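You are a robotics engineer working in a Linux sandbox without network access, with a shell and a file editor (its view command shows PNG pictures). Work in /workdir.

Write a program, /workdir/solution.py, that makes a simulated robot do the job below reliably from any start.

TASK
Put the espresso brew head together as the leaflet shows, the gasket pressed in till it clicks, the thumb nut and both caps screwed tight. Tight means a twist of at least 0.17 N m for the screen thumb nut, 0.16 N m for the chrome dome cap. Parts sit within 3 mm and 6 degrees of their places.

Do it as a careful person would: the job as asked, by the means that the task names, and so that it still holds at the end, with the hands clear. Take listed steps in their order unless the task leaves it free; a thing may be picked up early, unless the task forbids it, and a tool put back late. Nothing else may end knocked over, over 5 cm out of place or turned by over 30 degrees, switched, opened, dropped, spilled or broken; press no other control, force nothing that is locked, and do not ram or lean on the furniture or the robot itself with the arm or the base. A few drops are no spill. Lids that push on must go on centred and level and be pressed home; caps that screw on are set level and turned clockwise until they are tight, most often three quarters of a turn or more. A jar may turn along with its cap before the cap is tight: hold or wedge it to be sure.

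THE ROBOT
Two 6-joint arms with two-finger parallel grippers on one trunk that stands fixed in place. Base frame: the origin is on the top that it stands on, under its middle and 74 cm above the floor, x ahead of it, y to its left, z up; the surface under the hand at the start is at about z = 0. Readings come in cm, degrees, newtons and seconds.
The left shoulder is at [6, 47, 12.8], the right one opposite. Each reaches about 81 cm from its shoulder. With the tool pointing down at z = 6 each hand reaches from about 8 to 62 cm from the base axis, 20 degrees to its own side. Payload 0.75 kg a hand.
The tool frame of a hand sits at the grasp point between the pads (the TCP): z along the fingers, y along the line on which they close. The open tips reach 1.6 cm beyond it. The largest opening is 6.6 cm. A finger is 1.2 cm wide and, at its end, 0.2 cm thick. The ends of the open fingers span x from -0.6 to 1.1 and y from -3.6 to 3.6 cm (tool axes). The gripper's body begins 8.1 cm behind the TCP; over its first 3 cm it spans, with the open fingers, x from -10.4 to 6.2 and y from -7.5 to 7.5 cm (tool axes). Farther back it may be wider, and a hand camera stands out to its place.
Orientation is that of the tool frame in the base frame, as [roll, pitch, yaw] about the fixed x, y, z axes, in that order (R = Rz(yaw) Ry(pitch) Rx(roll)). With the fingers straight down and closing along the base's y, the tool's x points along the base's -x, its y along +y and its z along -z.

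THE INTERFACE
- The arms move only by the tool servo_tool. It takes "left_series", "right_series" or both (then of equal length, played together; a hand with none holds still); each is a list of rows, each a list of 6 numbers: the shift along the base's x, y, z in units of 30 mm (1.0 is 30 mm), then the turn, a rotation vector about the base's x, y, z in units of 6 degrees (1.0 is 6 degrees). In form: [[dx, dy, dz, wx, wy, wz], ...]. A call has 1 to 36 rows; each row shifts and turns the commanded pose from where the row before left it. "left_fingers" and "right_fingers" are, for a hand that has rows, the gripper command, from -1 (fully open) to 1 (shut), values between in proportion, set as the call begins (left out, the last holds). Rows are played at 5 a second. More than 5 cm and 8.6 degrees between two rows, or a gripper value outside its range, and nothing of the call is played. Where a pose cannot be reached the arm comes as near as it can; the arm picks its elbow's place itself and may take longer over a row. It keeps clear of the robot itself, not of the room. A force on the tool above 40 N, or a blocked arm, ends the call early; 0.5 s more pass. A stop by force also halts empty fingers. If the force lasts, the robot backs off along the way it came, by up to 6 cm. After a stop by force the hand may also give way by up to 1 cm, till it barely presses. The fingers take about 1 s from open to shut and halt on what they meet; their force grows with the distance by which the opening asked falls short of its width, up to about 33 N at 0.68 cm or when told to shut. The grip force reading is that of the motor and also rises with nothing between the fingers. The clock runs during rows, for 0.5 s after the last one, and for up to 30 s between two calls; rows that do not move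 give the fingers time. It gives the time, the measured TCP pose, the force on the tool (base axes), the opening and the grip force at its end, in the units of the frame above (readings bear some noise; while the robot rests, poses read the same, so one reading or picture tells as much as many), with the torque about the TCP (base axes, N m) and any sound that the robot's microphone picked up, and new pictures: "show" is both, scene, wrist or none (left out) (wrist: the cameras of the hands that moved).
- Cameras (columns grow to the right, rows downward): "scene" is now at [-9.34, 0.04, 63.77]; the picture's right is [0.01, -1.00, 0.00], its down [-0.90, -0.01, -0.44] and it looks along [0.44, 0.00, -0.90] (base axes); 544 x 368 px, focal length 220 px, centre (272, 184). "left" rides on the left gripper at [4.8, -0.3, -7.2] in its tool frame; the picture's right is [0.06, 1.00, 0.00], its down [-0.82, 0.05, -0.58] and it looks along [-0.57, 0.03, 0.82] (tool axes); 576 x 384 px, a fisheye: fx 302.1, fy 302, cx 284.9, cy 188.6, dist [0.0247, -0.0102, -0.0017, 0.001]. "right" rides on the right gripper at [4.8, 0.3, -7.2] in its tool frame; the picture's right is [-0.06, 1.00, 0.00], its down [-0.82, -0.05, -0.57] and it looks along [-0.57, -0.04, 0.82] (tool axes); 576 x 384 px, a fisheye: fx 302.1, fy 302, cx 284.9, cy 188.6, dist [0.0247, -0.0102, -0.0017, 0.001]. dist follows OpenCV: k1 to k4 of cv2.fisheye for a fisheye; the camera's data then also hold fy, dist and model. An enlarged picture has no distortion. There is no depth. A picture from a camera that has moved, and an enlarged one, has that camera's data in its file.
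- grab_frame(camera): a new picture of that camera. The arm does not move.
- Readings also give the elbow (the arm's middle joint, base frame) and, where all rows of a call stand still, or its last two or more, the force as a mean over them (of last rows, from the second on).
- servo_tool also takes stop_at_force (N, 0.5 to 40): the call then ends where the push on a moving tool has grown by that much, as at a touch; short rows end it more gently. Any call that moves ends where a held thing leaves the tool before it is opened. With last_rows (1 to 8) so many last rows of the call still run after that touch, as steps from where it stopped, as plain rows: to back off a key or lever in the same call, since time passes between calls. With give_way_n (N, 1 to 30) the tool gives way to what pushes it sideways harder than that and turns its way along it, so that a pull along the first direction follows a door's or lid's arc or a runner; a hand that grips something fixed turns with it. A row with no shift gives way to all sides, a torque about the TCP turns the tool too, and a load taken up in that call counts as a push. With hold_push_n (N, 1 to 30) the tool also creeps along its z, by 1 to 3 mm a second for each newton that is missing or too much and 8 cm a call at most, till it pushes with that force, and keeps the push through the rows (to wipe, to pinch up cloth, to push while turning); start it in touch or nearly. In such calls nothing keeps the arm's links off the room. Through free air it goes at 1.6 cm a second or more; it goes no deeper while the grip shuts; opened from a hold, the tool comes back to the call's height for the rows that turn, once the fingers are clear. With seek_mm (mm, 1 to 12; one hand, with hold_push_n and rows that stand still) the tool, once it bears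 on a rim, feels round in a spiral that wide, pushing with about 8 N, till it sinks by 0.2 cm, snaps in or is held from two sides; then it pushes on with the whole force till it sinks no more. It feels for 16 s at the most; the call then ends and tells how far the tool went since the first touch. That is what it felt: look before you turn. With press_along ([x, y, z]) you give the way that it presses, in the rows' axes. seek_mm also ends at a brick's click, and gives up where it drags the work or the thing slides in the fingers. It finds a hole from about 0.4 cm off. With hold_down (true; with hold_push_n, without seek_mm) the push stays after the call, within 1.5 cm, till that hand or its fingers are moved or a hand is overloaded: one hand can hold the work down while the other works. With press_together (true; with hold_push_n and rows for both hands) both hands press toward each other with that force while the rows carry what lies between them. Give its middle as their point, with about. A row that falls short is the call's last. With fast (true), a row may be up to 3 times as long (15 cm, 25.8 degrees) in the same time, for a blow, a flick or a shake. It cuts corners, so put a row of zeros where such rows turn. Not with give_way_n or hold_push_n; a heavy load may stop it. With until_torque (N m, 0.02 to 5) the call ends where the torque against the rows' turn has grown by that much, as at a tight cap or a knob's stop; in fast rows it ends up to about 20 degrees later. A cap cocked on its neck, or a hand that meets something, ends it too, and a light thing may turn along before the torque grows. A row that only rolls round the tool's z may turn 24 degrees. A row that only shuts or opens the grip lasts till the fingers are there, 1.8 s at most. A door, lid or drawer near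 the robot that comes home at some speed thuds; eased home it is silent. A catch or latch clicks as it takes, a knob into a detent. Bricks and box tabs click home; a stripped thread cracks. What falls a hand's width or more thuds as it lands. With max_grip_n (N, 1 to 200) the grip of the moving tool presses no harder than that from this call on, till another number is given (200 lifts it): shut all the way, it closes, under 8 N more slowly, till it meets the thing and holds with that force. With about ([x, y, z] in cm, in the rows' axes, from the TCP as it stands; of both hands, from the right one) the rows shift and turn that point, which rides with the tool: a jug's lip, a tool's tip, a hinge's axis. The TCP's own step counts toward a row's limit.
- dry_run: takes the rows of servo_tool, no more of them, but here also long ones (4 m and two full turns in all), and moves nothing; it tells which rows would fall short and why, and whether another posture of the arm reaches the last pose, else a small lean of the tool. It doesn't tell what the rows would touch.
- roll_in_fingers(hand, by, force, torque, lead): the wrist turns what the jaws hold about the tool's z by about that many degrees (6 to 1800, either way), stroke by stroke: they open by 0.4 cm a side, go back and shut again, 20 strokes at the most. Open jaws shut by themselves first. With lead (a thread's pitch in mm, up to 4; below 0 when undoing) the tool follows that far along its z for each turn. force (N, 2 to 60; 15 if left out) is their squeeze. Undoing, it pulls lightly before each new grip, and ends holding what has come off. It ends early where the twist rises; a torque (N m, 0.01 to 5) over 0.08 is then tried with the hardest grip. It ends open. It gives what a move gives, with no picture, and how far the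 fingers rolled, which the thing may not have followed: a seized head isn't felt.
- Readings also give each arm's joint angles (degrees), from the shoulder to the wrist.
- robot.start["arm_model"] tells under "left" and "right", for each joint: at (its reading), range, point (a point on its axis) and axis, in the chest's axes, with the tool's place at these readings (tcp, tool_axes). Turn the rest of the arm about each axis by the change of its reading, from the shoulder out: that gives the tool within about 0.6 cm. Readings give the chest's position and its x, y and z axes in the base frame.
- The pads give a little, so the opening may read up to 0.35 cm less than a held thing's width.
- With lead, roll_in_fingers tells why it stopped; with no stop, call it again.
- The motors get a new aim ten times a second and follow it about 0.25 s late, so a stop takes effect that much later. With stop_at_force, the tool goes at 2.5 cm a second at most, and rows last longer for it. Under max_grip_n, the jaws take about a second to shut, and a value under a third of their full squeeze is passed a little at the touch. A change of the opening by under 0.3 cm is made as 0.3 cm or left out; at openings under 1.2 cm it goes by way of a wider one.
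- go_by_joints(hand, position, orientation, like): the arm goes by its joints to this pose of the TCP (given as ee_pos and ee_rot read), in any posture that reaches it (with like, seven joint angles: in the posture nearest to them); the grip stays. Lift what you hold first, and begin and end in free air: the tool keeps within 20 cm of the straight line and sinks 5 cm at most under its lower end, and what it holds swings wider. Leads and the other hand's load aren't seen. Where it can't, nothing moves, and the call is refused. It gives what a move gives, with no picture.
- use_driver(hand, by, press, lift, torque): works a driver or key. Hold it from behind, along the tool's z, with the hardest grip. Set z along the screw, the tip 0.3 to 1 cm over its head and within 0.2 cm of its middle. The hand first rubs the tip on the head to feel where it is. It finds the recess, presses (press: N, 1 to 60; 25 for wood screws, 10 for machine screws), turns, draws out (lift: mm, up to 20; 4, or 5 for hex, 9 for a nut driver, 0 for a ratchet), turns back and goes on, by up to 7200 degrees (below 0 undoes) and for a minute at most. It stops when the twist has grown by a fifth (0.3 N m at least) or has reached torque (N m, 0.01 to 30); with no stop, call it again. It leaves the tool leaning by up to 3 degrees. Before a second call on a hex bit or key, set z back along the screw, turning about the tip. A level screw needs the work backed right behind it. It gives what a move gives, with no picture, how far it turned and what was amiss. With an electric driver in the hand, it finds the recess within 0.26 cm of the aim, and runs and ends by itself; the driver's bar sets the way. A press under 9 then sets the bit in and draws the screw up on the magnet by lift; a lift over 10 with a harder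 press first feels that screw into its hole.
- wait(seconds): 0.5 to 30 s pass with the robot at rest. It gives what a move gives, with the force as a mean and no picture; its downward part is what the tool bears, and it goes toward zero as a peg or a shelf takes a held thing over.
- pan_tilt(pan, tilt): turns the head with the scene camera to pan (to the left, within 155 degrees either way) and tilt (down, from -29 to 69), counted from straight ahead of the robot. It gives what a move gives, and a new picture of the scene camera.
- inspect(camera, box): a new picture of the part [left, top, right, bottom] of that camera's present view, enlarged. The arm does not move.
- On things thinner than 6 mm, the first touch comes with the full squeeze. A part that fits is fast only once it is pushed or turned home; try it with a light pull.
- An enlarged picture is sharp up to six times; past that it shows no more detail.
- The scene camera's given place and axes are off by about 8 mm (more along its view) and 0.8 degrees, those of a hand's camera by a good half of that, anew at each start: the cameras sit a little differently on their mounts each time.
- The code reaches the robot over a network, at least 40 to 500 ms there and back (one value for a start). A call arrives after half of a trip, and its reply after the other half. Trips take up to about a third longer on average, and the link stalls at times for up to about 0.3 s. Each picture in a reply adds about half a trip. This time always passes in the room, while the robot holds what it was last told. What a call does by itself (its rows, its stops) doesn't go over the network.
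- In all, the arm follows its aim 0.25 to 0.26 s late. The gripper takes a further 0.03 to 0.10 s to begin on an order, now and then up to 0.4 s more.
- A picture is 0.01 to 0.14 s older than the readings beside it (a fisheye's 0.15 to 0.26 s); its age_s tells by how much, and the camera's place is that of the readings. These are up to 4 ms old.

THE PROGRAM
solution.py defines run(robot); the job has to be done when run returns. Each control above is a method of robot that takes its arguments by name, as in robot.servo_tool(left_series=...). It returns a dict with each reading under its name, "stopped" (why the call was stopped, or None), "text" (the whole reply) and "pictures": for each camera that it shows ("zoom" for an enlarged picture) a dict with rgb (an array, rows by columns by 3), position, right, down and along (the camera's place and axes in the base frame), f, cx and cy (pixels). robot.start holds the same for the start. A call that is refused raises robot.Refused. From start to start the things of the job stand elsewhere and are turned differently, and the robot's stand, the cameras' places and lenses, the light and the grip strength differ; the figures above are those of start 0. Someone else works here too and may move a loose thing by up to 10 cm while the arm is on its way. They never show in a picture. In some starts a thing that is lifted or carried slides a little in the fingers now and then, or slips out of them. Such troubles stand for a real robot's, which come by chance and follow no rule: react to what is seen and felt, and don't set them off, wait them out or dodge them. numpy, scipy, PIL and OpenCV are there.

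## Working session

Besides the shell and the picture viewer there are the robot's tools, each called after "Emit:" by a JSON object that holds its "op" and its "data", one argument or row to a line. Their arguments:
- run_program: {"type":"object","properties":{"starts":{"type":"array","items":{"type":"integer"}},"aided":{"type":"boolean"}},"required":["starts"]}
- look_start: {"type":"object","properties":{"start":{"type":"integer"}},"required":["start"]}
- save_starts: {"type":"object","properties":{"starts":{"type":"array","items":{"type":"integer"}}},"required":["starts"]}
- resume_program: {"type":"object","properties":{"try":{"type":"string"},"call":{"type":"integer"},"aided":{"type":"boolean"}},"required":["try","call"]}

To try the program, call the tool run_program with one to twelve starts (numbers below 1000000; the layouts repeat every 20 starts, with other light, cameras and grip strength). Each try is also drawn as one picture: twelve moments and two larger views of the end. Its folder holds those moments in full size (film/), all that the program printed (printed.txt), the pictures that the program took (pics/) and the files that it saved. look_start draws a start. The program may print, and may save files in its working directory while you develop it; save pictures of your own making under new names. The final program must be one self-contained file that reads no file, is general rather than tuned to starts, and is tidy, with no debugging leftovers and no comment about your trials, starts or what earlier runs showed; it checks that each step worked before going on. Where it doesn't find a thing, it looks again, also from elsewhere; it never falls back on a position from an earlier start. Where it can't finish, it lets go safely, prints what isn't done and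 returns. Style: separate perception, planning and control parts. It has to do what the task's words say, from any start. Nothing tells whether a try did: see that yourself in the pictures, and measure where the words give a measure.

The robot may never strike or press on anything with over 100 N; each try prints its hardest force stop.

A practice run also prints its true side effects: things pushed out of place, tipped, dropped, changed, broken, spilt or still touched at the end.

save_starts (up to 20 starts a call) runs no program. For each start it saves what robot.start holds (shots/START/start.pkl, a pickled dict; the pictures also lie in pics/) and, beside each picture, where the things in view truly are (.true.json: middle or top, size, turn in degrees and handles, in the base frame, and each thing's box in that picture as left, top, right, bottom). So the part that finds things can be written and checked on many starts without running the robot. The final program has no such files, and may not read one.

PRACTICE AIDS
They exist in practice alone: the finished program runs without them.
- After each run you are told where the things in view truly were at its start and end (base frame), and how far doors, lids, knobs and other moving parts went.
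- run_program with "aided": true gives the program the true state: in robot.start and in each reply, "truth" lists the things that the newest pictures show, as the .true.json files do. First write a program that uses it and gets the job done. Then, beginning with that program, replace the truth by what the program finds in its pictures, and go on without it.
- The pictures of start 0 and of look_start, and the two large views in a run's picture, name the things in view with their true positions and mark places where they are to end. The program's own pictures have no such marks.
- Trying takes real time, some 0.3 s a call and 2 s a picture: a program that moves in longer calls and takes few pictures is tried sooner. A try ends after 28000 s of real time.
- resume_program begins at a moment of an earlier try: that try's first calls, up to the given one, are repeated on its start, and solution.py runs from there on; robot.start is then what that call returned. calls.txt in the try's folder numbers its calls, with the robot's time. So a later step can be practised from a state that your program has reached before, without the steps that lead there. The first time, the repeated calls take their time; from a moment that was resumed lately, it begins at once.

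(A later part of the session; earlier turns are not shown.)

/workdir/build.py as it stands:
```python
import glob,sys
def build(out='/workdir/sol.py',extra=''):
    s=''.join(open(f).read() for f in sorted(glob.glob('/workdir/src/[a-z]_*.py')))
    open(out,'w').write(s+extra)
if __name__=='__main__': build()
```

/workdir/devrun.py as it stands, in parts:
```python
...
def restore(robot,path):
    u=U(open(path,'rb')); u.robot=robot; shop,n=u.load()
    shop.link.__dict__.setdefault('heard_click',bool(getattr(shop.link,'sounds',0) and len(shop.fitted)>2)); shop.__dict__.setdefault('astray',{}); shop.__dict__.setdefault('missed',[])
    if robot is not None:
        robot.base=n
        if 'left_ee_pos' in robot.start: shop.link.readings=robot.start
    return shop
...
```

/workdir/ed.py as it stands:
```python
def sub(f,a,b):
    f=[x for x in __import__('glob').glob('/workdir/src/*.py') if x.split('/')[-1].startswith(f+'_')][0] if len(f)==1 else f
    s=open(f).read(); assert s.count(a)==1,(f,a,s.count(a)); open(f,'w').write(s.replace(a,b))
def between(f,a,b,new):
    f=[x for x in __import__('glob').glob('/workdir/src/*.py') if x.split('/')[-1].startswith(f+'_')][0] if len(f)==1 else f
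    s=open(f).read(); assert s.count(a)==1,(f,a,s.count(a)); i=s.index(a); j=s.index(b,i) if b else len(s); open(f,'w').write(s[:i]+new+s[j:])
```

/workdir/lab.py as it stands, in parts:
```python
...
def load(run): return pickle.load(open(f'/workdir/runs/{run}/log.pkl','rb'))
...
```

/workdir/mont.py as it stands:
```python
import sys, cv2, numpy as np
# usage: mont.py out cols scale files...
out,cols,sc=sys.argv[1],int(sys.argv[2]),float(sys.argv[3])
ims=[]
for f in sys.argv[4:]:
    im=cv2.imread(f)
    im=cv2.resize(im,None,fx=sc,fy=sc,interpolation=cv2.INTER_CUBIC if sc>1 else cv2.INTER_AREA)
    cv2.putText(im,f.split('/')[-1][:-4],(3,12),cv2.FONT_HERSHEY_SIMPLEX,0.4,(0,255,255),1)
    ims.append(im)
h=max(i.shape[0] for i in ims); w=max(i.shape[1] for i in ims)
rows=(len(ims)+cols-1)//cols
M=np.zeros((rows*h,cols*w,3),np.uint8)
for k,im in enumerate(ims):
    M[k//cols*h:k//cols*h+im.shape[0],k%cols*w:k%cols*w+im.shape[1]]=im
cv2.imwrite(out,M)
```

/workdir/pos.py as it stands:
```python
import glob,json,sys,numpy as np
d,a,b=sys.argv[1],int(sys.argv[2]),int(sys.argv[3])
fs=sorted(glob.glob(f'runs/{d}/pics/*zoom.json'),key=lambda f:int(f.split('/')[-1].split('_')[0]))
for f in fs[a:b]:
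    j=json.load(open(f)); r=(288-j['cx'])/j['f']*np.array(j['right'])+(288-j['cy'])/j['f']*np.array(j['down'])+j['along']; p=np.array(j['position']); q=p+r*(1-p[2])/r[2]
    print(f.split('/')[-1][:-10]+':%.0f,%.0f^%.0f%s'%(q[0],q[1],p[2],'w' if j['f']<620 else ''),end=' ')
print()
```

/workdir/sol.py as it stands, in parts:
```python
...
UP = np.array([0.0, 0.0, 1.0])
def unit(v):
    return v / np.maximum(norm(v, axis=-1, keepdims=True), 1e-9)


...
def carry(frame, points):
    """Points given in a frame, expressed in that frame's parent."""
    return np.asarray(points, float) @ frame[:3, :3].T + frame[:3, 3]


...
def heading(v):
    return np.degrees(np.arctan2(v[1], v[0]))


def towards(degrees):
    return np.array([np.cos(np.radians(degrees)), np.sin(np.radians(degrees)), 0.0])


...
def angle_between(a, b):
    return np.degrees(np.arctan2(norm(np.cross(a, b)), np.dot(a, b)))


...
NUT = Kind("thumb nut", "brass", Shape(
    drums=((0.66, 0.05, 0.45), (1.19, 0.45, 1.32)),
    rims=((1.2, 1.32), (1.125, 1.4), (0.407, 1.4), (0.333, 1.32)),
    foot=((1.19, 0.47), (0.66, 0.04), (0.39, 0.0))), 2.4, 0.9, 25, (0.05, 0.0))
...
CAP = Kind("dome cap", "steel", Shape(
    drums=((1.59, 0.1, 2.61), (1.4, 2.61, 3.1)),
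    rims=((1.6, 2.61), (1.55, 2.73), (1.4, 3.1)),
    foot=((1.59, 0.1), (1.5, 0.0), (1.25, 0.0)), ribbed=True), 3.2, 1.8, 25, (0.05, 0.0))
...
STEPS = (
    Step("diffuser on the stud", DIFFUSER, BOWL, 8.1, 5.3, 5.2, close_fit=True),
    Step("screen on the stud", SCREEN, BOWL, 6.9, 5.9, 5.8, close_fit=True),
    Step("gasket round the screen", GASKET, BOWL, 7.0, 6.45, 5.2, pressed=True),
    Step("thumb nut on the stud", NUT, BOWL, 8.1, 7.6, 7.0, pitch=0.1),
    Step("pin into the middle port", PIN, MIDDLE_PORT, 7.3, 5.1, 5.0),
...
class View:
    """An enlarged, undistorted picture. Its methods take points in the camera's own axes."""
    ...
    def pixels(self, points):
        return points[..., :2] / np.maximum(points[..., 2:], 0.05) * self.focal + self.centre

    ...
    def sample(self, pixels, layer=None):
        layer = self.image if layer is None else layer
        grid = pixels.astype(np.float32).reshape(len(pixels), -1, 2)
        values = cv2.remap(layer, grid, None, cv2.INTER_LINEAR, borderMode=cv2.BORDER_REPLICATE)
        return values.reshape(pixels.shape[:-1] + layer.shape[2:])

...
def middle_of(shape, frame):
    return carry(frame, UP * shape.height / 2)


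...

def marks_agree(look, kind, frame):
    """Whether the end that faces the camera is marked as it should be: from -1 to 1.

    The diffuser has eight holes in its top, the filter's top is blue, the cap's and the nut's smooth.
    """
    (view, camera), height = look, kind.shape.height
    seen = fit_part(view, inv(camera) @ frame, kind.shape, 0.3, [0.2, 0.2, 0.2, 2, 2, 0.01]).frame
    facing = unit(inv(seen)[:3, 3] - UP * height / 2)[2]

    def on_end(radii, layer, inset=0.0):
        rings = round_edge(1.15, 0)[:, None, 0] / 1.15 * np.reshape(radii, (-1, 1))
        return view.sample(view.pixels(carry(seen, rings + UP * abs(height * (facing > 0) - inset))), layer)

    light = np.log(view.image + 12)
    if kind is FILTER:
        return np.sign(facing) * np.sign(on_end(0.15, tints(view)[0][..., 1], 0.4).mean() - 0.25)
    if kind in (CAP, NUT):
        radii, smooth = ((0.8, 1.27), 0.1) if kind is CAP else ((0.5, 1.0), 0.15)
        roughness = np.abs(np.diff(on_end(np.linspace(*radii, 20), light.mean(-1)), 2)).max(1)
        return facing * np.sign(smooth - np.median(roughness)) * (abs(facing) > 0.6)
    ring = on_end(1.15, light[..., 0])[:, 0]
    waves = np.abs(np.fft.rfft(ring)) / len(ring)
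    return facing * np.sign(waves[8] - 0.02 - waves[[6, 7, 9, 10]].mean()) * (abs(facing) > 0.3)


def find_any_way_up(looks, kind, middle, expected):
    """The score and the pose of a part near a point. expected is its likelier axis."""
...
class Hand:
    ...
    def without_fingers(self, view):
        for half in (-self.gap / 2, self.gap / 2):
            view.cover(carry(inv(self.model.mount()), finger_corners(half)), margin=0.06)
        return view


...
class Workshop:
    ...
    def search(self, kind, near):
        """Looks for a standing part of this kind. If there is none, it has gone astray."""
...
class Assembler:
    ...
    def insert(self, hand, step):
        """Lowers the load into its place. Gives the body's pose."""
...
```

View /tmp/m1.png

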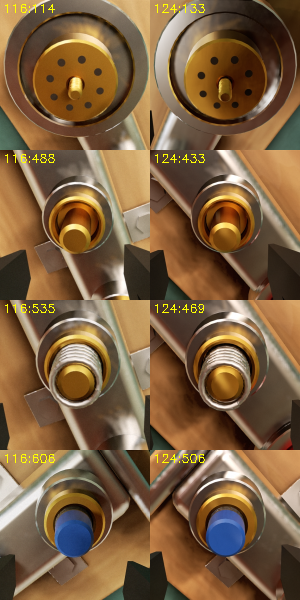

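View /tmp/m.png

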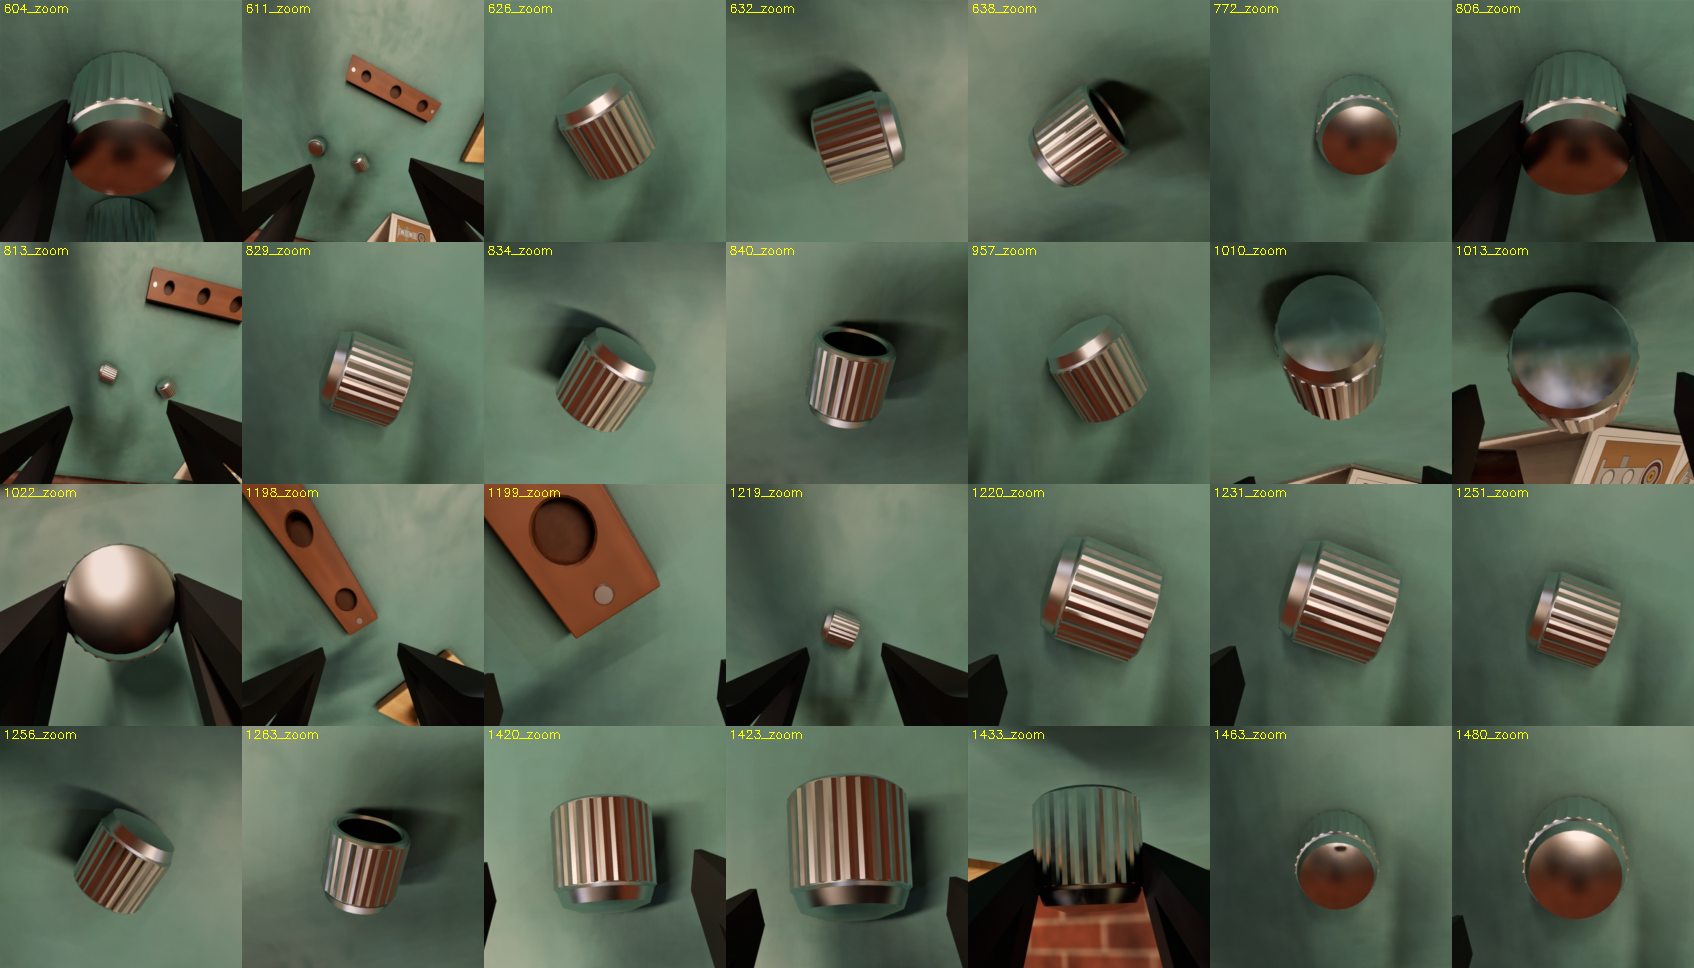

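```bash
cd /workdir && cat > /tmp/t.py <<'EOF'
import glob,re,numpy as np
from collections import defaultdict
names='diffuser screen gasket nut pin spring filter cap cap'.split()
T=defaultdict(list);F=defaultdict(list)
for d in sorted(glob.glob('runs/0[3-6]*_start*')):
    if int(d[5:8])<37: continue
    st=None
    for l in open(d+'/printed.txt'):
        if l.startswith('STEP'): st=int(l.split()[1])
        m=re.search(r'examine \[(.*?)\] (\S+) \[(.*?)\] tilt (\d+).*T\[(.*?)\] z\[(.*?)\] tilt(\d+)',l)
        if m and st is not None:
            p=np.array(m[3].split(),float); t=np.array(m[5].split(','),float)
            (T if np.linalg.norm(p[:2]-t)<1.2 else F)[names[st]].append((float(m[2]),int(m[7]),d[5:8]))
for k in T:
    print(k,'TRUE',' '.join('%.2f/%d'%x[:2] for x in sorted(T[k])[:14])); print('    false',' '.join('%.2f'%x[0] for x in sorted(F[k])[::-1][:12]))
EOF
python3 /tmp/t.py
```

```text
diffuser TRUE 0.52/180 1.66/90 1.68/90 2.05/49 2.16/0 2.17/0 2.21/0 2.26/0 2.31/0 2.33/0 2.33/0 2.35/0 2.35/0 2.37/0
    false 0.86 0.85 0.82 0.82 0.82 0.80 0.74 0.73 0.49 0.43
cap TRUE 0.89/90 1.08/90 1.10/90 1.15/90 1.17/90 1.17/90 1.21/90 1.21/90 1.22/90 1.25/90 1.27/90 1.28/90 1.28/90 1.28/90
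    false 1.32 1.31 1.31 1.30 1.07 1.07 1.03 1.00 0.98 0.95 0.94 0.93
nut TRUE 1.49/90 1.60/90 1.69/90 1.95/180 1.98/180 2.03/0 2.07/0 2.09/0 2.13/0 2.18/0 2.32/0 2.39/0
    false 
screen TRUE 1.31/90 1.41/90 1.45/90 1.50/165 1.54/90 1.58/37 1.60/28 1.68/180 1.71/37 1.81/164 1.82/0 1.90/159 1.92/0 1.93/0
    false 0.78 0.77 0.77 0.76 0.76 0.75 0.73 0.70 0.66 0.58
gasket TRUE 1.35/90 1.37/90 1.37/90 1.37/90 1.39/90 1.41/90 1.43/90 1.47/90 1.48/90 1.49/165 1.67/137 1.77/180 1.78/149 1.85/180
    false 0.89 0.77 0.75 0.70
filter TRUE 1.59/90 1.63/90 1.63/90 1.64/90 1.67/90 1.70/90 1.82/90 2.04/0 2.06/0 2.07/0 2.09/0 2.09/0 2.12/0 2.12/0
    false 1.10
pin TRUE 1.44/98 1.46/98 1.47/98 1.47/98 1.50/98 1.54/98 1.55/98 1.60/98 1.60/98 1.62/98 1.62/98 1.64/98 1.64/98 1.65/98
    false 1.18 1.13 1.12 1.07 1.07 1.03 1.02 0.95 0.95 0.94 0.89 0.88
spring TRUE 1.50/90 1.51/90 1.75/0 1.78/0 1.81/0 1.88/0 1.92/0 1.94/0 1.94/0
    false 1.67 1.63 1.62 1.61 1.32 1.28 1.26 1.25 1.22 1.21 1.20 1.19
```

```bash
cd /workdir && cat > tmp/capdata.py <<'EOF'
import sys,glob,re,pickle,os; sys.path.insert(0,'/workdir')
import devrun
from sol import *
def cases(kinds=(CAP,),first=37):
    for d in sorted(glob.glob('runs/0[3-9]*_start*')):
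        if int(d[5:8])<first or not os.path.exists(d+'/log.pkl'): continue
        st=None;L=None;prev=0
        for l in open(d+'/printed.txt'):
            if l.startswith('STEP'): st=int(l.split()[1]); shop=None
            m=re.search(r'(\d+) examine \[(.*?)\] (\S+) (.*)',l)
            if not m or st is None: continue
            n=int(m[1]); lo,prev=prev,n
            if STEPS[st].kind not in kinds: continue
            if L is None: L=pickle.load(open(d+'/log.pkl','rb'))
            if shop is None:
                try: shop=devrun.restore(None,f'{d}/ck_{st}.pkl')
                except Exception as e: continue
            E=[e for e in L if lo<e['n']<=n and e['name']=='inspect' and 'examine' in e['tag']][-3:]
            if not E: continue
            t=re.search(r'T\[(.*?)\] z\[(.*?)\] tilt(\d+)(?: yaw(\S+))?',m[4])
            truth=None if t is None else (np.array(t[1].split(','),float),float(t[2].split(',')[0]),int(t[3]))
            def looks(E=E,d=d,shop=shop):
                out=[]
                for e in E:
                    h=shop.hands[e['args']['camera']=='right']; h.link.readings=e['state']
                    p=dict(e['reply']['pictures']['zoom'],rgb=cv2.imread(d+'/own/%03d.png'%e['n'])[...,::-1])
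                    out.append((h.without_fingers(View(p)),h.camera))
                return out
            yield dict(run=d[5:],n=n,point=np.array(m[2].split(),float),old=float(m[3]),truth=truth,looks=looks,kind=STEPS[st].kind,shop=shop,pics=[d+'/own/%03d.png'%e['n'] for e in E])
if __name__=='__main__':
    for c in cases():
        t=c['truth']; print(c['run'],c['n'],c['point'].round(1),c['old'],'TRUE %d z%.1f'%(t[2],t[1]) if t and norm(t[0]-c['point'][:2])<2.5 else '')
EOF
python3 tmp/capdata.py > /tmp/o.txt; wc -l /tmp/o.txt; grep -c TRUE /tmp/o.txt; awk '{print}' /tmp/o.txt | grep -vE 'TRUE 0 ' | head -90
```

```text
83 /tmp/o.txt
48
039_start60 506 [ 33.4 -24.5   1.1] 1.4 TRUE 90 z0.0
039_start62 574 [ 45.8 -37.    1.1] 1.17 TRUE 90 z-0.2
039_start62 814 [ 45.3 -36.4   1.1] 1.21 TRUE 90 z-0.2
039_start62 826 [ 16.1 -45.5   1.1] 0.62 
039_start62 843 [ 24.9 -26.9   1.1] 0.55 
039_start62 942 [ 31.5 -45.3   1.1] 1.31 TRUE 90 z-0.4
039_start63 1077 [ 30.  -45.    1.1] 1.37 
039_start63 1132 [ 31.2 -43.4   1.1] 1.47 TRUE 90 z0.0
039_start63 1326 [ 25.3 -17.4   1.1] 1.48 TRUE 180 z0.0
039_start63 1488 [ 23.1 -16.9   1.1] 1.53 
039_start63 1525 [ 23.1 -16.9   1.1] 1.51 
039_start63 1562 [ 23.1 -16.9   1.1] 1.48 
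039_start63 1646 [ 22.5 -19.6   1.1] 0.83 
040_start67 1338 [23.6 -2.3  1.1] 1.35 TRUE 90 z-0.5
040_start67 1395 [31.1 43.9  1.1] 1.31 TRUE 90 z-0.6
040_start67 1640 [23.4 -3.4  1.1] 1.32 TRUE 90 z-0.3
040_start71 2042 [ 30.3 -12.1   1.1] 1.28 TRUE 90 z-0.6
040_start71 2058 [40.3 -2.2  1.1] 0.55 
040_start71 2073 [28.6 -1.4  7.4] 1.0 
040_start71 2088 [22.3 -1.4  6.8] 1.31 
040_start71 2158 [ 30.3 -12.2   1.1] 1.27 TRUE 90 z-0.6
040_start71 2331 [ 30.5 -11.8   1.1] 1.32 TRUE 90 z-0.6
040_start71 2386 [ 29.1 -17.4   1.1] 1.28 TRUE 90 z-0.3
040_start71 2398 [  9.4 -37.3   1.1] 0.68 
040_start71 2414 [ 31.  -17.2   1.1] 1.15 TRUE 90 z-0.3
040_start71 2474 [ 28.7 -19.2   1.1] 1.17 TRUE 90 z-0.3
040_start71 2520 [ 40.5 -12.2   1.1] 1.25 TRUE 90 z-0.6
040_start71 2532 [  9.5 -37.7   1.1] 0.68 
040_start71 2637 [ 31.1 -47.4   1.1] 1.3 TRUE 90 z-0.7
040_start71 2654 [ 20.  -29.9   1.1] 0.64 
040_start71 2714 [ 32.1 -44.7   1.1] 1.08 
061_start90 629 [ 22.8 -18.6   1.1] 0.73 
061_start90 634 [52.   5.6  1.1] 1.07 
061_start90 669 [21.1 -4.5  7.3] 1.31 
061_start90 721 [ 22.8 -18.7   1.1] 0.76 
061_start90 726 [52.   5.3  1.1] 1.03 
061_start90 761 [21.1 -4.5  7.3] 1.32 
061_start90 871 [  5.4 -24.6   1.1] 1.29 TRUE 90 z0.0
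061_start90 888 [-14.3 -33.1   1.1] 0.69 
061_start90 949 [  5.  -26.8   1.1] 0.89 TRUE 90 z0.0
061_start90 965 [  7.5 -23.7   1.1] 1.1 
061_start90 992 [17.  -4.5  2.9] 0.62 
061_start90 1008 [ 24.6 -19.4   1.1] 0.66 
061_start90 1129 [ 31.5 -41.2   1.1] 1.33 TRUE 90 z-0.7
061_start90 1192 [ 31.4 -41.3   1.1] 1.28 TRUE 90 z-0.7
061_start90 1264 [ 23.2 -20.8   1.1] 0.75 
061_start90 1279 [17.  -4.5  2.9] 0.66 
061_start90 1330 [ 31.5 -42.    1.1] 1.32 TRUE 90 z-0.6
062_start90 629 [ 22.8 -18.6   1.1] 0.76 
062_start90 634 [51.9  5.7  1.1] 1.07 
062_start90 669 [21.1 -4.5  7.3] 0.98 
062_start90 686 [24.   8.5  6.8] 1.3 
063_start30 897 [ 10.2 -32.6   1.1] 1.21 TRUE 90 z-0.6
063_start30 914 [-14.6 -34.    1.1] 0.59 
063_start30 975 [34.7 -4.5  1.1] 0.61 
063_start30 991 [ 22.5 -33.9   1.1] 0.7 
063_start30 1007 [ 24.2 -20.2   1.1] 0.73 
063_start30 1024 [24.3 15.5  1.1] 0.68 
063_start31 640 [ 13.5 -19.    1.1] 1.22 TRUE 90 z-0.4
063_start31 799 [ 14.9 -18.3   1.1] 1.3 TRUE 90 z-0.4
063_start34 674 [ 9.9 -6.3  1.1] 1.37 TRUE 90 z-0.5
063_start35 687 [ 41.7 -32.4   1.1] 1.4 TRUE 90 z-0.4
```

```bash
cd /workdir && cat > /tmp/t.py <<'EOF'
import sys,pickle; sys.path[:0]=['/workdir','/workdir/tmp']
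from capdata import *
import sol
from multiprocessing import Pool
C=list(cases())
def ribs(look,frame):
    view,camera=look; seen=inv(camera)@frame
    radius,bottom,top=CAP.shape.drums[0]; eye=inv(seen)[:3,3]
    facing=unit(eye-UP*1.5)[2]
    flank=np.array([np.linspace(radius*towards(heading(eye)+a)+UP*(bottom+.4),radius*towards(heading(eye)+a)+UP*(top-.4),8) for a in np.linspace(-50,50,51)])
    light=np.log(view.sample(view.pixels(carry(seen,flank))).mean(-1)+12)
    s=np.diff(light,axis=0); s2=np.diff(light,2,axis=0)
    return facing,np.median(np.abs(s.mean(1))),np.median(np.abs(s2.mean(1))),np.median(np.abs(s2).mean(1))
def one(i):
    c=C[i]; looks=c['looks']()
    if c['point'][2]>6: return None
    sc,f=find_any_way_up(looks,CAP,c['point'],UP)
    return sc,f,[ribs(l,f) for l in looks]
if __name__=='__main__':
    with Pool(2) as p: R=p.map(one,range(len(C)))
    pickle.dump(R,open('/tmp/R.pkl','wb'))
    for c,r in sorted([x for x in zip(C,R) if x[1]],key=lambda x:x[1][0]):
        t=c['truth']; ok=t and norm(t[0]-middle_of(CAP.shape,r[1])[:2])<1.5
        if ok and t[2]==0: continue
        print(c['run'][:3]+c['run'][9:],c['n'],'%.2f'%r[0],'tilt %3.0f'%angle_between(r[1][:3,2],UP),'TRUE%d'%t[2] if ok else '     ',' | '.join('%.1f %.3f %.3f'%x[:3] for x in r[2]))
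EOF
time python3 /tmp/t.py
```

```text
04071 2058 0.55 tilt 174       -0.9 0.035 0.043 | -0.9 0.036 0.032 | -0.9 0.033 0.047
06330 914 0.61 tilt 108       -0.1 0.003 0.004 | -0.6 0.005 0.005 | -0.1 0.005 0.005
06330 975 0.62 tilt 161       -0.9 0.005 0.004 | -0.8 0.004 0.006 | -1.0 0.015 0.014
06190 992 0.62 tilt 105       -0.5 0.007 0.003 | -0.1 0.004 0.004 | -0.1 0.009 0.003
04071 2532 0.66 tilt  25       0.9 0.020 0.025 | 1.0 0.024 0.034
06190 1008 0.66 tilt  75       0.5 0.007 0.009 | 0.3 0.020 0.020 | -0.1 0.009 0.010
06190 1279 0.67 tilt  37       0.8 0.026 0.027 | 0.6 0.072 0.074 | 1.0 0.060 0.043
06190 1264 0.67 tilt  34       1.0 0.007 0.005 | 0.8 0.029 0.022 | 0.7 0.009 0.005
04071 2654 0.67 tilt  44       0.9 0.007 0.008 | 0.6 0.059 0.033 | 0.4 0.006 0.010
06330 1024 0.68 tilt   3       0.9 0.046 0.024 | 1.0 0.011 0.006 | 0.9 0.034 0.014
06190 888 0.70 tilt  74       -0.2 0.003 0.003 | -0.0 0.002 0.002 | 0.4 0.004 0.003
06330 991 0.70 tilt  82       -0.0 0.005 0.004 | -0.1 0.008 0.009 | 0.5 0.008 0.009
03962 843 0.70 tilt  23       1.0 0.049 0.009 | 0.8 0.023 0.012 | 0.9 0.012 0.006
04071 2398 0.70 tilt  28       0.9 0.007 0.011 | 0.7 0.009 0.014
06190 629 0.72 tilt  31       0.8 0.012 0.017 | 0.7 0.027 0.018 | 1.0 0.016 0.012
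06330 1007 0.73 tilt 110       -0.0 0.012 0.014 | -0.1 0.020 0.022 | -0.6 0.014 0.014
06290 629 0.76 tilt  36       0.7 0.013 0.022 | 0.6 0.033 0.029 | 1.0 0.021 0.012
03962 826 0.76 tilt  30       0.8 0.017 0.006 | 0.9 0.011 0.005
06190 721 0.77 tilt  32       0.7 0.013 0.010 | 0.7 0.035 0.015 | 1.0 0.006 0.005
03963 1646 0.86 tilt 167       -0.8 0.017 0.020 | -0.8 0.015 0.019 | -1.0 0.007 0.009
06190 949 0.90 tilt  81 TRUE90 0.6 0.159 0.113 | 0.1 0.111 0.094 | 0.3 0.098 0.103
06190 726 1.04 tilt  44       1.0 0.001 0.002
04071 2714 1.04 tilt  91 TRUE90 -0.4 0.162 0.230 | 0.2 0.172 0.316 | 0.1 0.159 0.209
06190 634 1.06 tilt  64       -0.1 0.002 0.003
06290 634 1.09 tilt  64       -0.1 0.004 0.003
06190 965 1.10 tilt  91 TRUE90 -0.3 0.075 0.181 | 0.2 0.097 0.176 | 0.1 0.121 0.163
04071 2414 1.11 tilt  89 TRUE90 -0.2 0.056 0.142 | 0.4 0.151 0.216 | 0.0 0.080 0.118
04071 2474 1.16 tilt  92 TRUE90 -0.4 0.073 0.116 | 0.1 0.125 0.274 | -0.2 0.079 0.097
03962 574 1.17 tilt  89 TRUE90 -0.2 0.123 0.389 | -0.3 0.123 0.212 | 0.4 0.103 0.298
06330 897 1.21 tilt  92 TRUE90 -0.3 0.178 0.208 | -0.2 0.191 0.164 | 0.2 0.096 0.208
03962 814 1.21 tilt  90 TRUE90 -0.2 0.137 0.225 | -0.3 0.135 0.222 | 0.4 0.127 0.237
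06331 640 1.23 tilt  90 TRUE90 0.1 0.226 0.235 | 0.3 0.068 0.104 | -0.4 0.145 0.244
04071 2386 1.24 tilt  90 TRUE90 -0.3 0.063 0.102 | 0.3 0.136 0.197 | -0.1 0.152 0.174
06190 1192 1.25 tilt  90 TRUE90 0.4 0.106 0.160 | -0.2 0.104 0.281 | 0.0 0.180 0.195
04071 2158 1.27 tilt  92 TRUE90 -0.4 0.149 0.171 | -0.1 0.123 0.171 | 0.2 0.160 0.263
06190 871 1.27 tilt  88 TRUE90 0.4 0.126 0.214 | -0.1 0.130 0.145 | 0.0 0.073 0.300
04071 2331 1.27 tilt  90 TRUE90 -0.4 0.136 0.217 | -0.0 0.156 0.167 | 0.2 0.167 0.267
04067 1395 1.28 tilt  91 TRUE90 0.3 0.191 0.248 | -0.2 0.160 0.287 | -0.0 0.092 0.142
04071 2637 1.28 tilt  89 TRUE90 -0.4 0.122 0.157 | 0.1 0.151 0.222 | 0.1 0.112 0.193
03962 942 1.28 tilt  90 TRUE90 0.3 0.118 0.238 | -0.1 0.111 0.345 | 0.0 0.091 0.327
04071 2520 1.28 tilt  90 TRUE90 -0.4 0.080 0.105 | 0.1 0.111 0.195 | 0.1 0.106 0.130
04071 2042 1.28 tilt  92 TRUE90 -0.4 0.126 0.214 | -0.1 0.132 0.142 | 0.1 0.190 0.228
06331 799 1.29 tilt  89 TRUE90 0.1 0.164 0.331 | 0.3 0.040 0.115 | -0.3 0.112 0.304
06190 1330 1.29 tilt  90 TRUE90 0.4 0.091 0.102 | -0.1 0.139 0.286 | -0.0 0.130 0.262
04067 1338 1.32 tilt  89 TRUE90 -0.3 0.146 0.199 | 0.0 0.136 0.202 | 0.1 0.119 0.222
04067 1640 1.32 tilt  89 TRUE90 -0.3 0.152 0.319 | -0.2 0.121 0.283 | 0.3 0.103 0.386
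06190 1129 1.32 tilt  91 TRUE90 0.4 0.062 0.111 | -0.1 0.140 0.151 | -0.1 0.161 0.237
06334 674 1.36 tilt  90 TRUE90 0.4 0.075 0.205 | -0.0 0.123 0.206 | -0.1 0.227 0.278
06335 687 1.40 tilt  90 TRUE90 -0.1 0.125 0.257 | -0.4 0.152 0.372 | 0.4 0.114 0.317
03960 506 1.41 tilt  89 TRUE90 -0.1 0.183 0.256 | 0.4 0.072 0.177 | -0.3 0.163 0.188
03963 1132 1.43 tilt  89 TRUE90 -0.3 0.170 0.525 | 0.3 0.136 0.269 | -0.1 0.153 0.244
03963 1077 1.56 tilt 180       -0.9 0.009 0.018 | -0.9 0.015 0.049 | -0.9 0.028 0.040
03963 1326 1.64 tilt 180 TRUE180 -0.9 0.004 0.006 | -0.9 0.024 0.047 | -0.9 0.010 0.024
03963 1562 1.66 tilt 180       -0.9 0.005 0.010 | -0.9 0.026 0.045 | -0.9 0.009 0.024
03963 1488 1.67 tilt 180       -0.9 0.006 0.010 | -0.9 0.032 0.041 | -0.9 0.007 0.012
03963 1525 1.69 tilt 180       -0.9 0.006 0.008 | -0.9 0.031 0.035 | -0.9 0.013 0.023
real	4m14.771s
user	7m59.156s
sys	0m2.045s
```

```bash
cd /workdir && cp -r src tmp/bk/src_066 && cat > /tmp/e.py <<'EOF'
from ed import *
sub('e','''def marks_agree(look, kind, frame):
    """Whether the end that faces the camera is marked as it should be: from -1 to 1.

    The diffuser has eight holes in its top, the filter's top is blue, the cap's and the nut's smooth.
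    """''','''def ribbing(view, frame, shape):
    """How strongly the flank that faces the camera is striped along the axis."""
    radius, bottom, top = shape.drums[0]
    sides = np.array([towards(heading(inv(frame)[:3, 3]) + angle) for angle in range(-50, 51, 2)])
    flank = radius * sides[:, None] + np.linspace(bottom + 0.4, top - 0.4, 8)[:, None] * UP
    light = np.log(view.sample(view.pixels(carry(frame, flank))).mean(-1) + 12)
    return np.median(np.abs(np.diff(light.mean(1), 2)))


def marks_agree(look, kind, frame):
    """Whether the side that faces the camera is marked as it should be: from -1 to 1.

    The diffuser has eight holes in its top, the filter's top is blue, the cap's and the nut's
    smooth, and the cap's flank is ribbed.
    """''')
sub('e','''    if kind in (CAP, NUT):
''','''    if kind.shape.ribbed and abs(facing) <= 0.6:
        return np.sign(ribbing(view, seen, kind.shape) - 0.06)
    if kind in (CAP, NUT):
''')
EOF
PYTHONPATH=. python3 /tmp/e.py && python3 build.py && cp /tmp/R.pkl /tmp/R0.pkl && (python3 /tmp/t.py > /tmp/o.txt 2>&1 &) ; python3 pos.py 066_start127 14 50 | fold -w 220; python3 pos.py 066_start116 62 95 | fold -w 220;  python3 pos.py 066_start121 56 75 | fold -w 220
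```

```text
065:38,-7^33w 069:36,-7^37 079:15,24^16w 080:16,23^16 083:16,23^11 089:15,26^30w 095:14,18^16w 096:14,17^16 100:14,17^11 106:14,17^9 115:14,20^30w 121:13,17^30w 127:16,18^30w 133:15,17^17 138:14,17^17 145:15,17^17 151:14
,18^16w 152:14,17^16 157:14,17^11 162:14,17^9 167:16,-4^12 186:15,-4^15w 187:15,-4^15 190:15,-4^11 196:15,-4^9 200:37,-10^20 201:34,-13^20w 219:34,-13^18w 220:35,-12^18 228:35,43^16w 229:36,43^16 233:36,43^11 239:36,43^9
 243:16,-4^12 262:15,-4^16w 263:15,-4^16 
359:29,-12^17 368:29,-12^19 378:29,-11^19 388:29,-12^18 399:29,-12^19 411:29,-12^18 422:29,-12^18 432:29,-12^18 449:31,-12^21w 450:34,-10^21 455:21,-36^16w 456:22,-37^16 459:22,-37^13 465:22,-36^11 468:38,-1^22 469:34,-4
^22w 487:34,-5^20w 488:36,-3^20 493:13,-24^16w 498:15,-26^31w 504:12,-18^16w 505:12,-18^16 508:12,-17^12 514:12,-17^10 517:38,-0^22 518:34,-4^22w 534:34,-5^21w 535:36,-3^21 541:45,-21^16w 542:43,-22^16 545:43,-21^14 551:
43,-21^12 555:21,-1^16 
361:23,-7^20w 362:26,-7^20 367:11,-35^16w 368:11,-33^16 371:11,-33^14 378:11,-33^12 381:33,-6^23 382:30,-11^23w 405:30,-12^21w 406:32,-9^21 411:44,-24^16w 416:41,-25^30w 422:37,-23^16w 423:38,-22^16 426:37,-22^12 432:37,
-22^10 435:34,-4^22 436:31,-9^22w 453:31,-10^21w 
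```

```bash
cd /workdir && python3 mont.py /tmp/m.png 6 0.46 $(for n in 079 080 083 089 095 096 100 106 115 133 152 162; do echo runs/066_start127/pics/${n}_zoom.png; done) $(for n in 493 498 504; do echo runs/066_start116/pics/${n}_zoom.png; done) $(for n in 411 416 422; do echo runs/066_start121/pics/${n}_zoom.png; done) && echo ok
```

```text
ok
```

View /tmp/m.png

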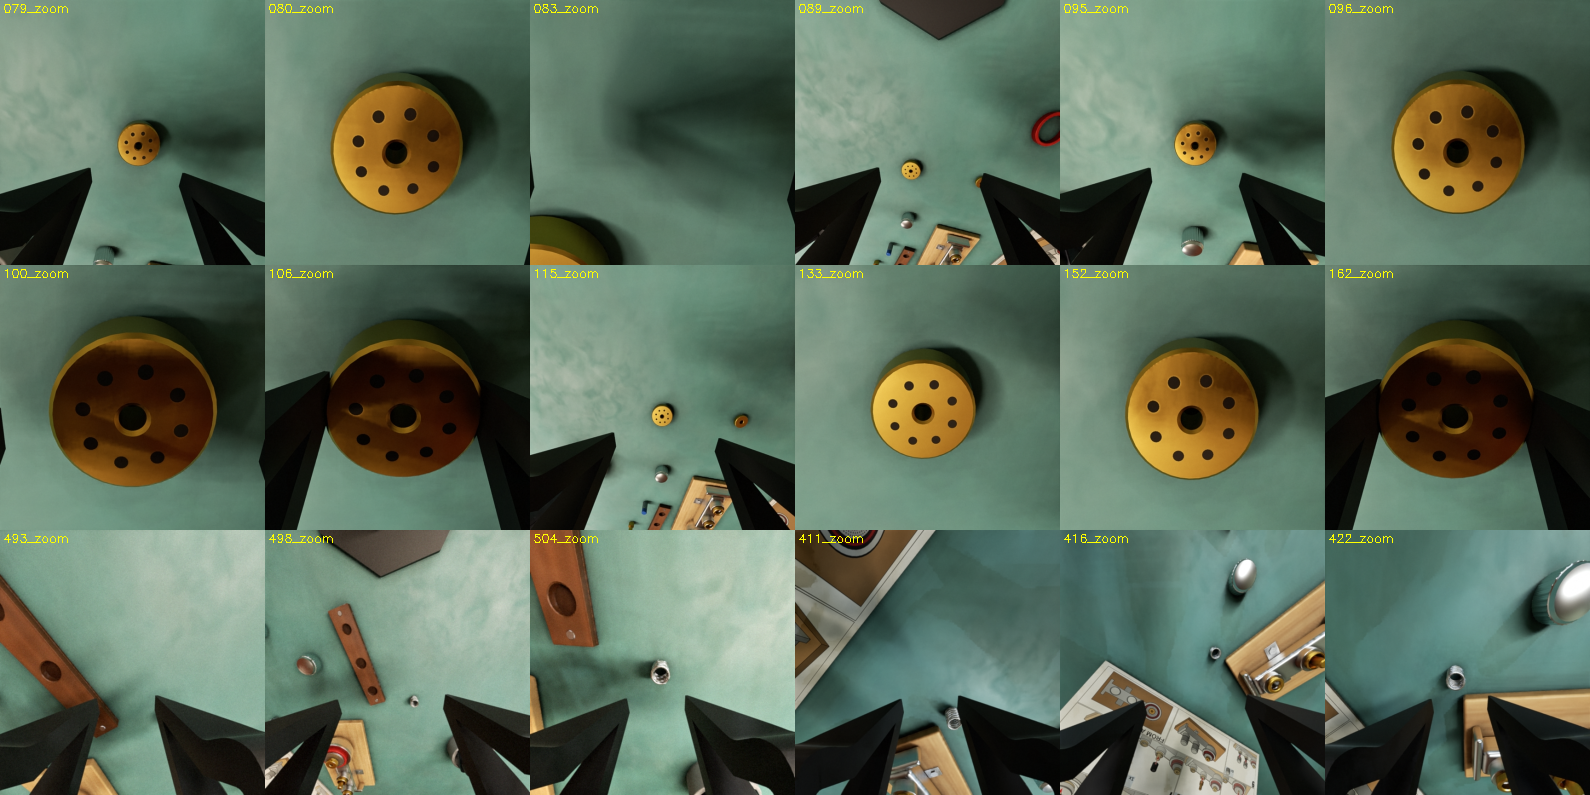

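```bash
cd /workdir && while pgrep -f /tmp/t.py >/dev/null; do sleep 5; done; cut -c1-36 /tmp/o.txt | paste - - - | column -t -s$'\t'; awk 'length>110' src/*.py; python3 tmp/lint.py | grep -v 'unused local'
```

```text
bash: column: command not found
```

```bash
cd /workdir && cut -c1-34 /tmp/o.txt | paste - - -
```

```text
06330 914 0.42 tilt  61       0.7 	06190 1008 0.51 tilt  42       0.9	06190 992 0.53 tilt  42       0.8 
04071 2058 0.55 tilt 174       -0.	06190 888 0.57 tilt  21       0.9 	04071 2654 0.60 tilt  44       0.9
06330 1007 0.61 tilt  40       0.9	06330 975 0.63 tilt  70       0.2 	04071 2532 0.66 tilt  25       0.9
06190 1279 0.67 tilt  37       0.8	06190 1264 0.67 tilt  34       1.0	06330 991 0.68 tilt  20       0.9 
06330 1024 0.68 tilt   3       0.9	03962 843 0.70 tilt  23       1.0 	04071 2398 0.70 tilt  28       0.9
06190 629 0.72 tilt  31       0.8 	06290 629 0.76 tilt  36       0.7 	03962 826 0.76 tilt  30       0.8 
06190 721 0.77 tilt  32       0.7 	03963 1646 0.86 tilt 167       -0.	06290 634 1.01 tilt  45       1.0 
06190 634 1.02 tilt  45       1.0 	06190 949 1.03 tilt  81 TRUE90 0.6	06190 726 1.04 tilt  44       1.0 
04071 2714 1.24 tilt  91 TRUE90 -0	06190 965 1.30 tilt  91 TRUE90 -0.	04071 2414 1.31 tilt  89 TRUE90 -0
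04071 2474 1.36 tilt  92 TRUE90 -0	03962 574 1.37 tilt  89 TRUE90 -0.	06330 897 1.41 tilt  92 TRUE90 -0.
03962 814 1.41 tilt  90 TRUE90 -0.	06331 640 1.43 tilt  90 TRUE90 0.1	04071 2386 1.44 tilt  90 TRUE90 -0
06190 1192 1.45 tilt  90 TRUE90 0.	04071 2158 1.47 tilt  92 TRUE90 -0	06190 871 1.47 tilt  88 TRUE90 0.4
04071 2331 1.47 tilt  90 TRUE90 -0	04067 1395 1.48 tilt  91 TRUE90 0.	04071 2637 1.48 tilt  89 TRUE90 -0
03962 942 1.48 tilt  90 TRUE90 0.3	04071 2520 1.48 tilt  90 TRUE90 -0	04071 2042 1.48 tilt  92 TRUE90 -0
06331 799 1.49 tilt  89 TRUE90 0.1	06190 1330 1.49 tilt  90 TRUE90 0.	04067 1338 1.52 tilt  89 TRUE90 -0
04067 1640 1.52 tilt  89 TRUE90 -0	06190 1129 1.52 tilt  91 TRUE90 0.	06334 674 1.56 tilt  90 TRUE90 0.4
03963 1077 1.56 tilt 180       -0.	06335 687 1.60 tilt  90 TRUE90 -0.	03960 506 1.61 tilt  89 TRUE90 -0.
03963 1132 1.63 tilt  89 TRUE90 -0	03963 1326 1.64 tilt 180 TRUE180 -	03963 1562 1.66 tilt 180       -0.
03963 1488 1.67 tilt 180       -0.	03963 1525 1.69 tilt 180       -0.	
```

```bash
cd /workdir && python3 build.py && cp sol.py solution.py && cp -r src tmp/bk/src_067
```

```text
(no output)
```

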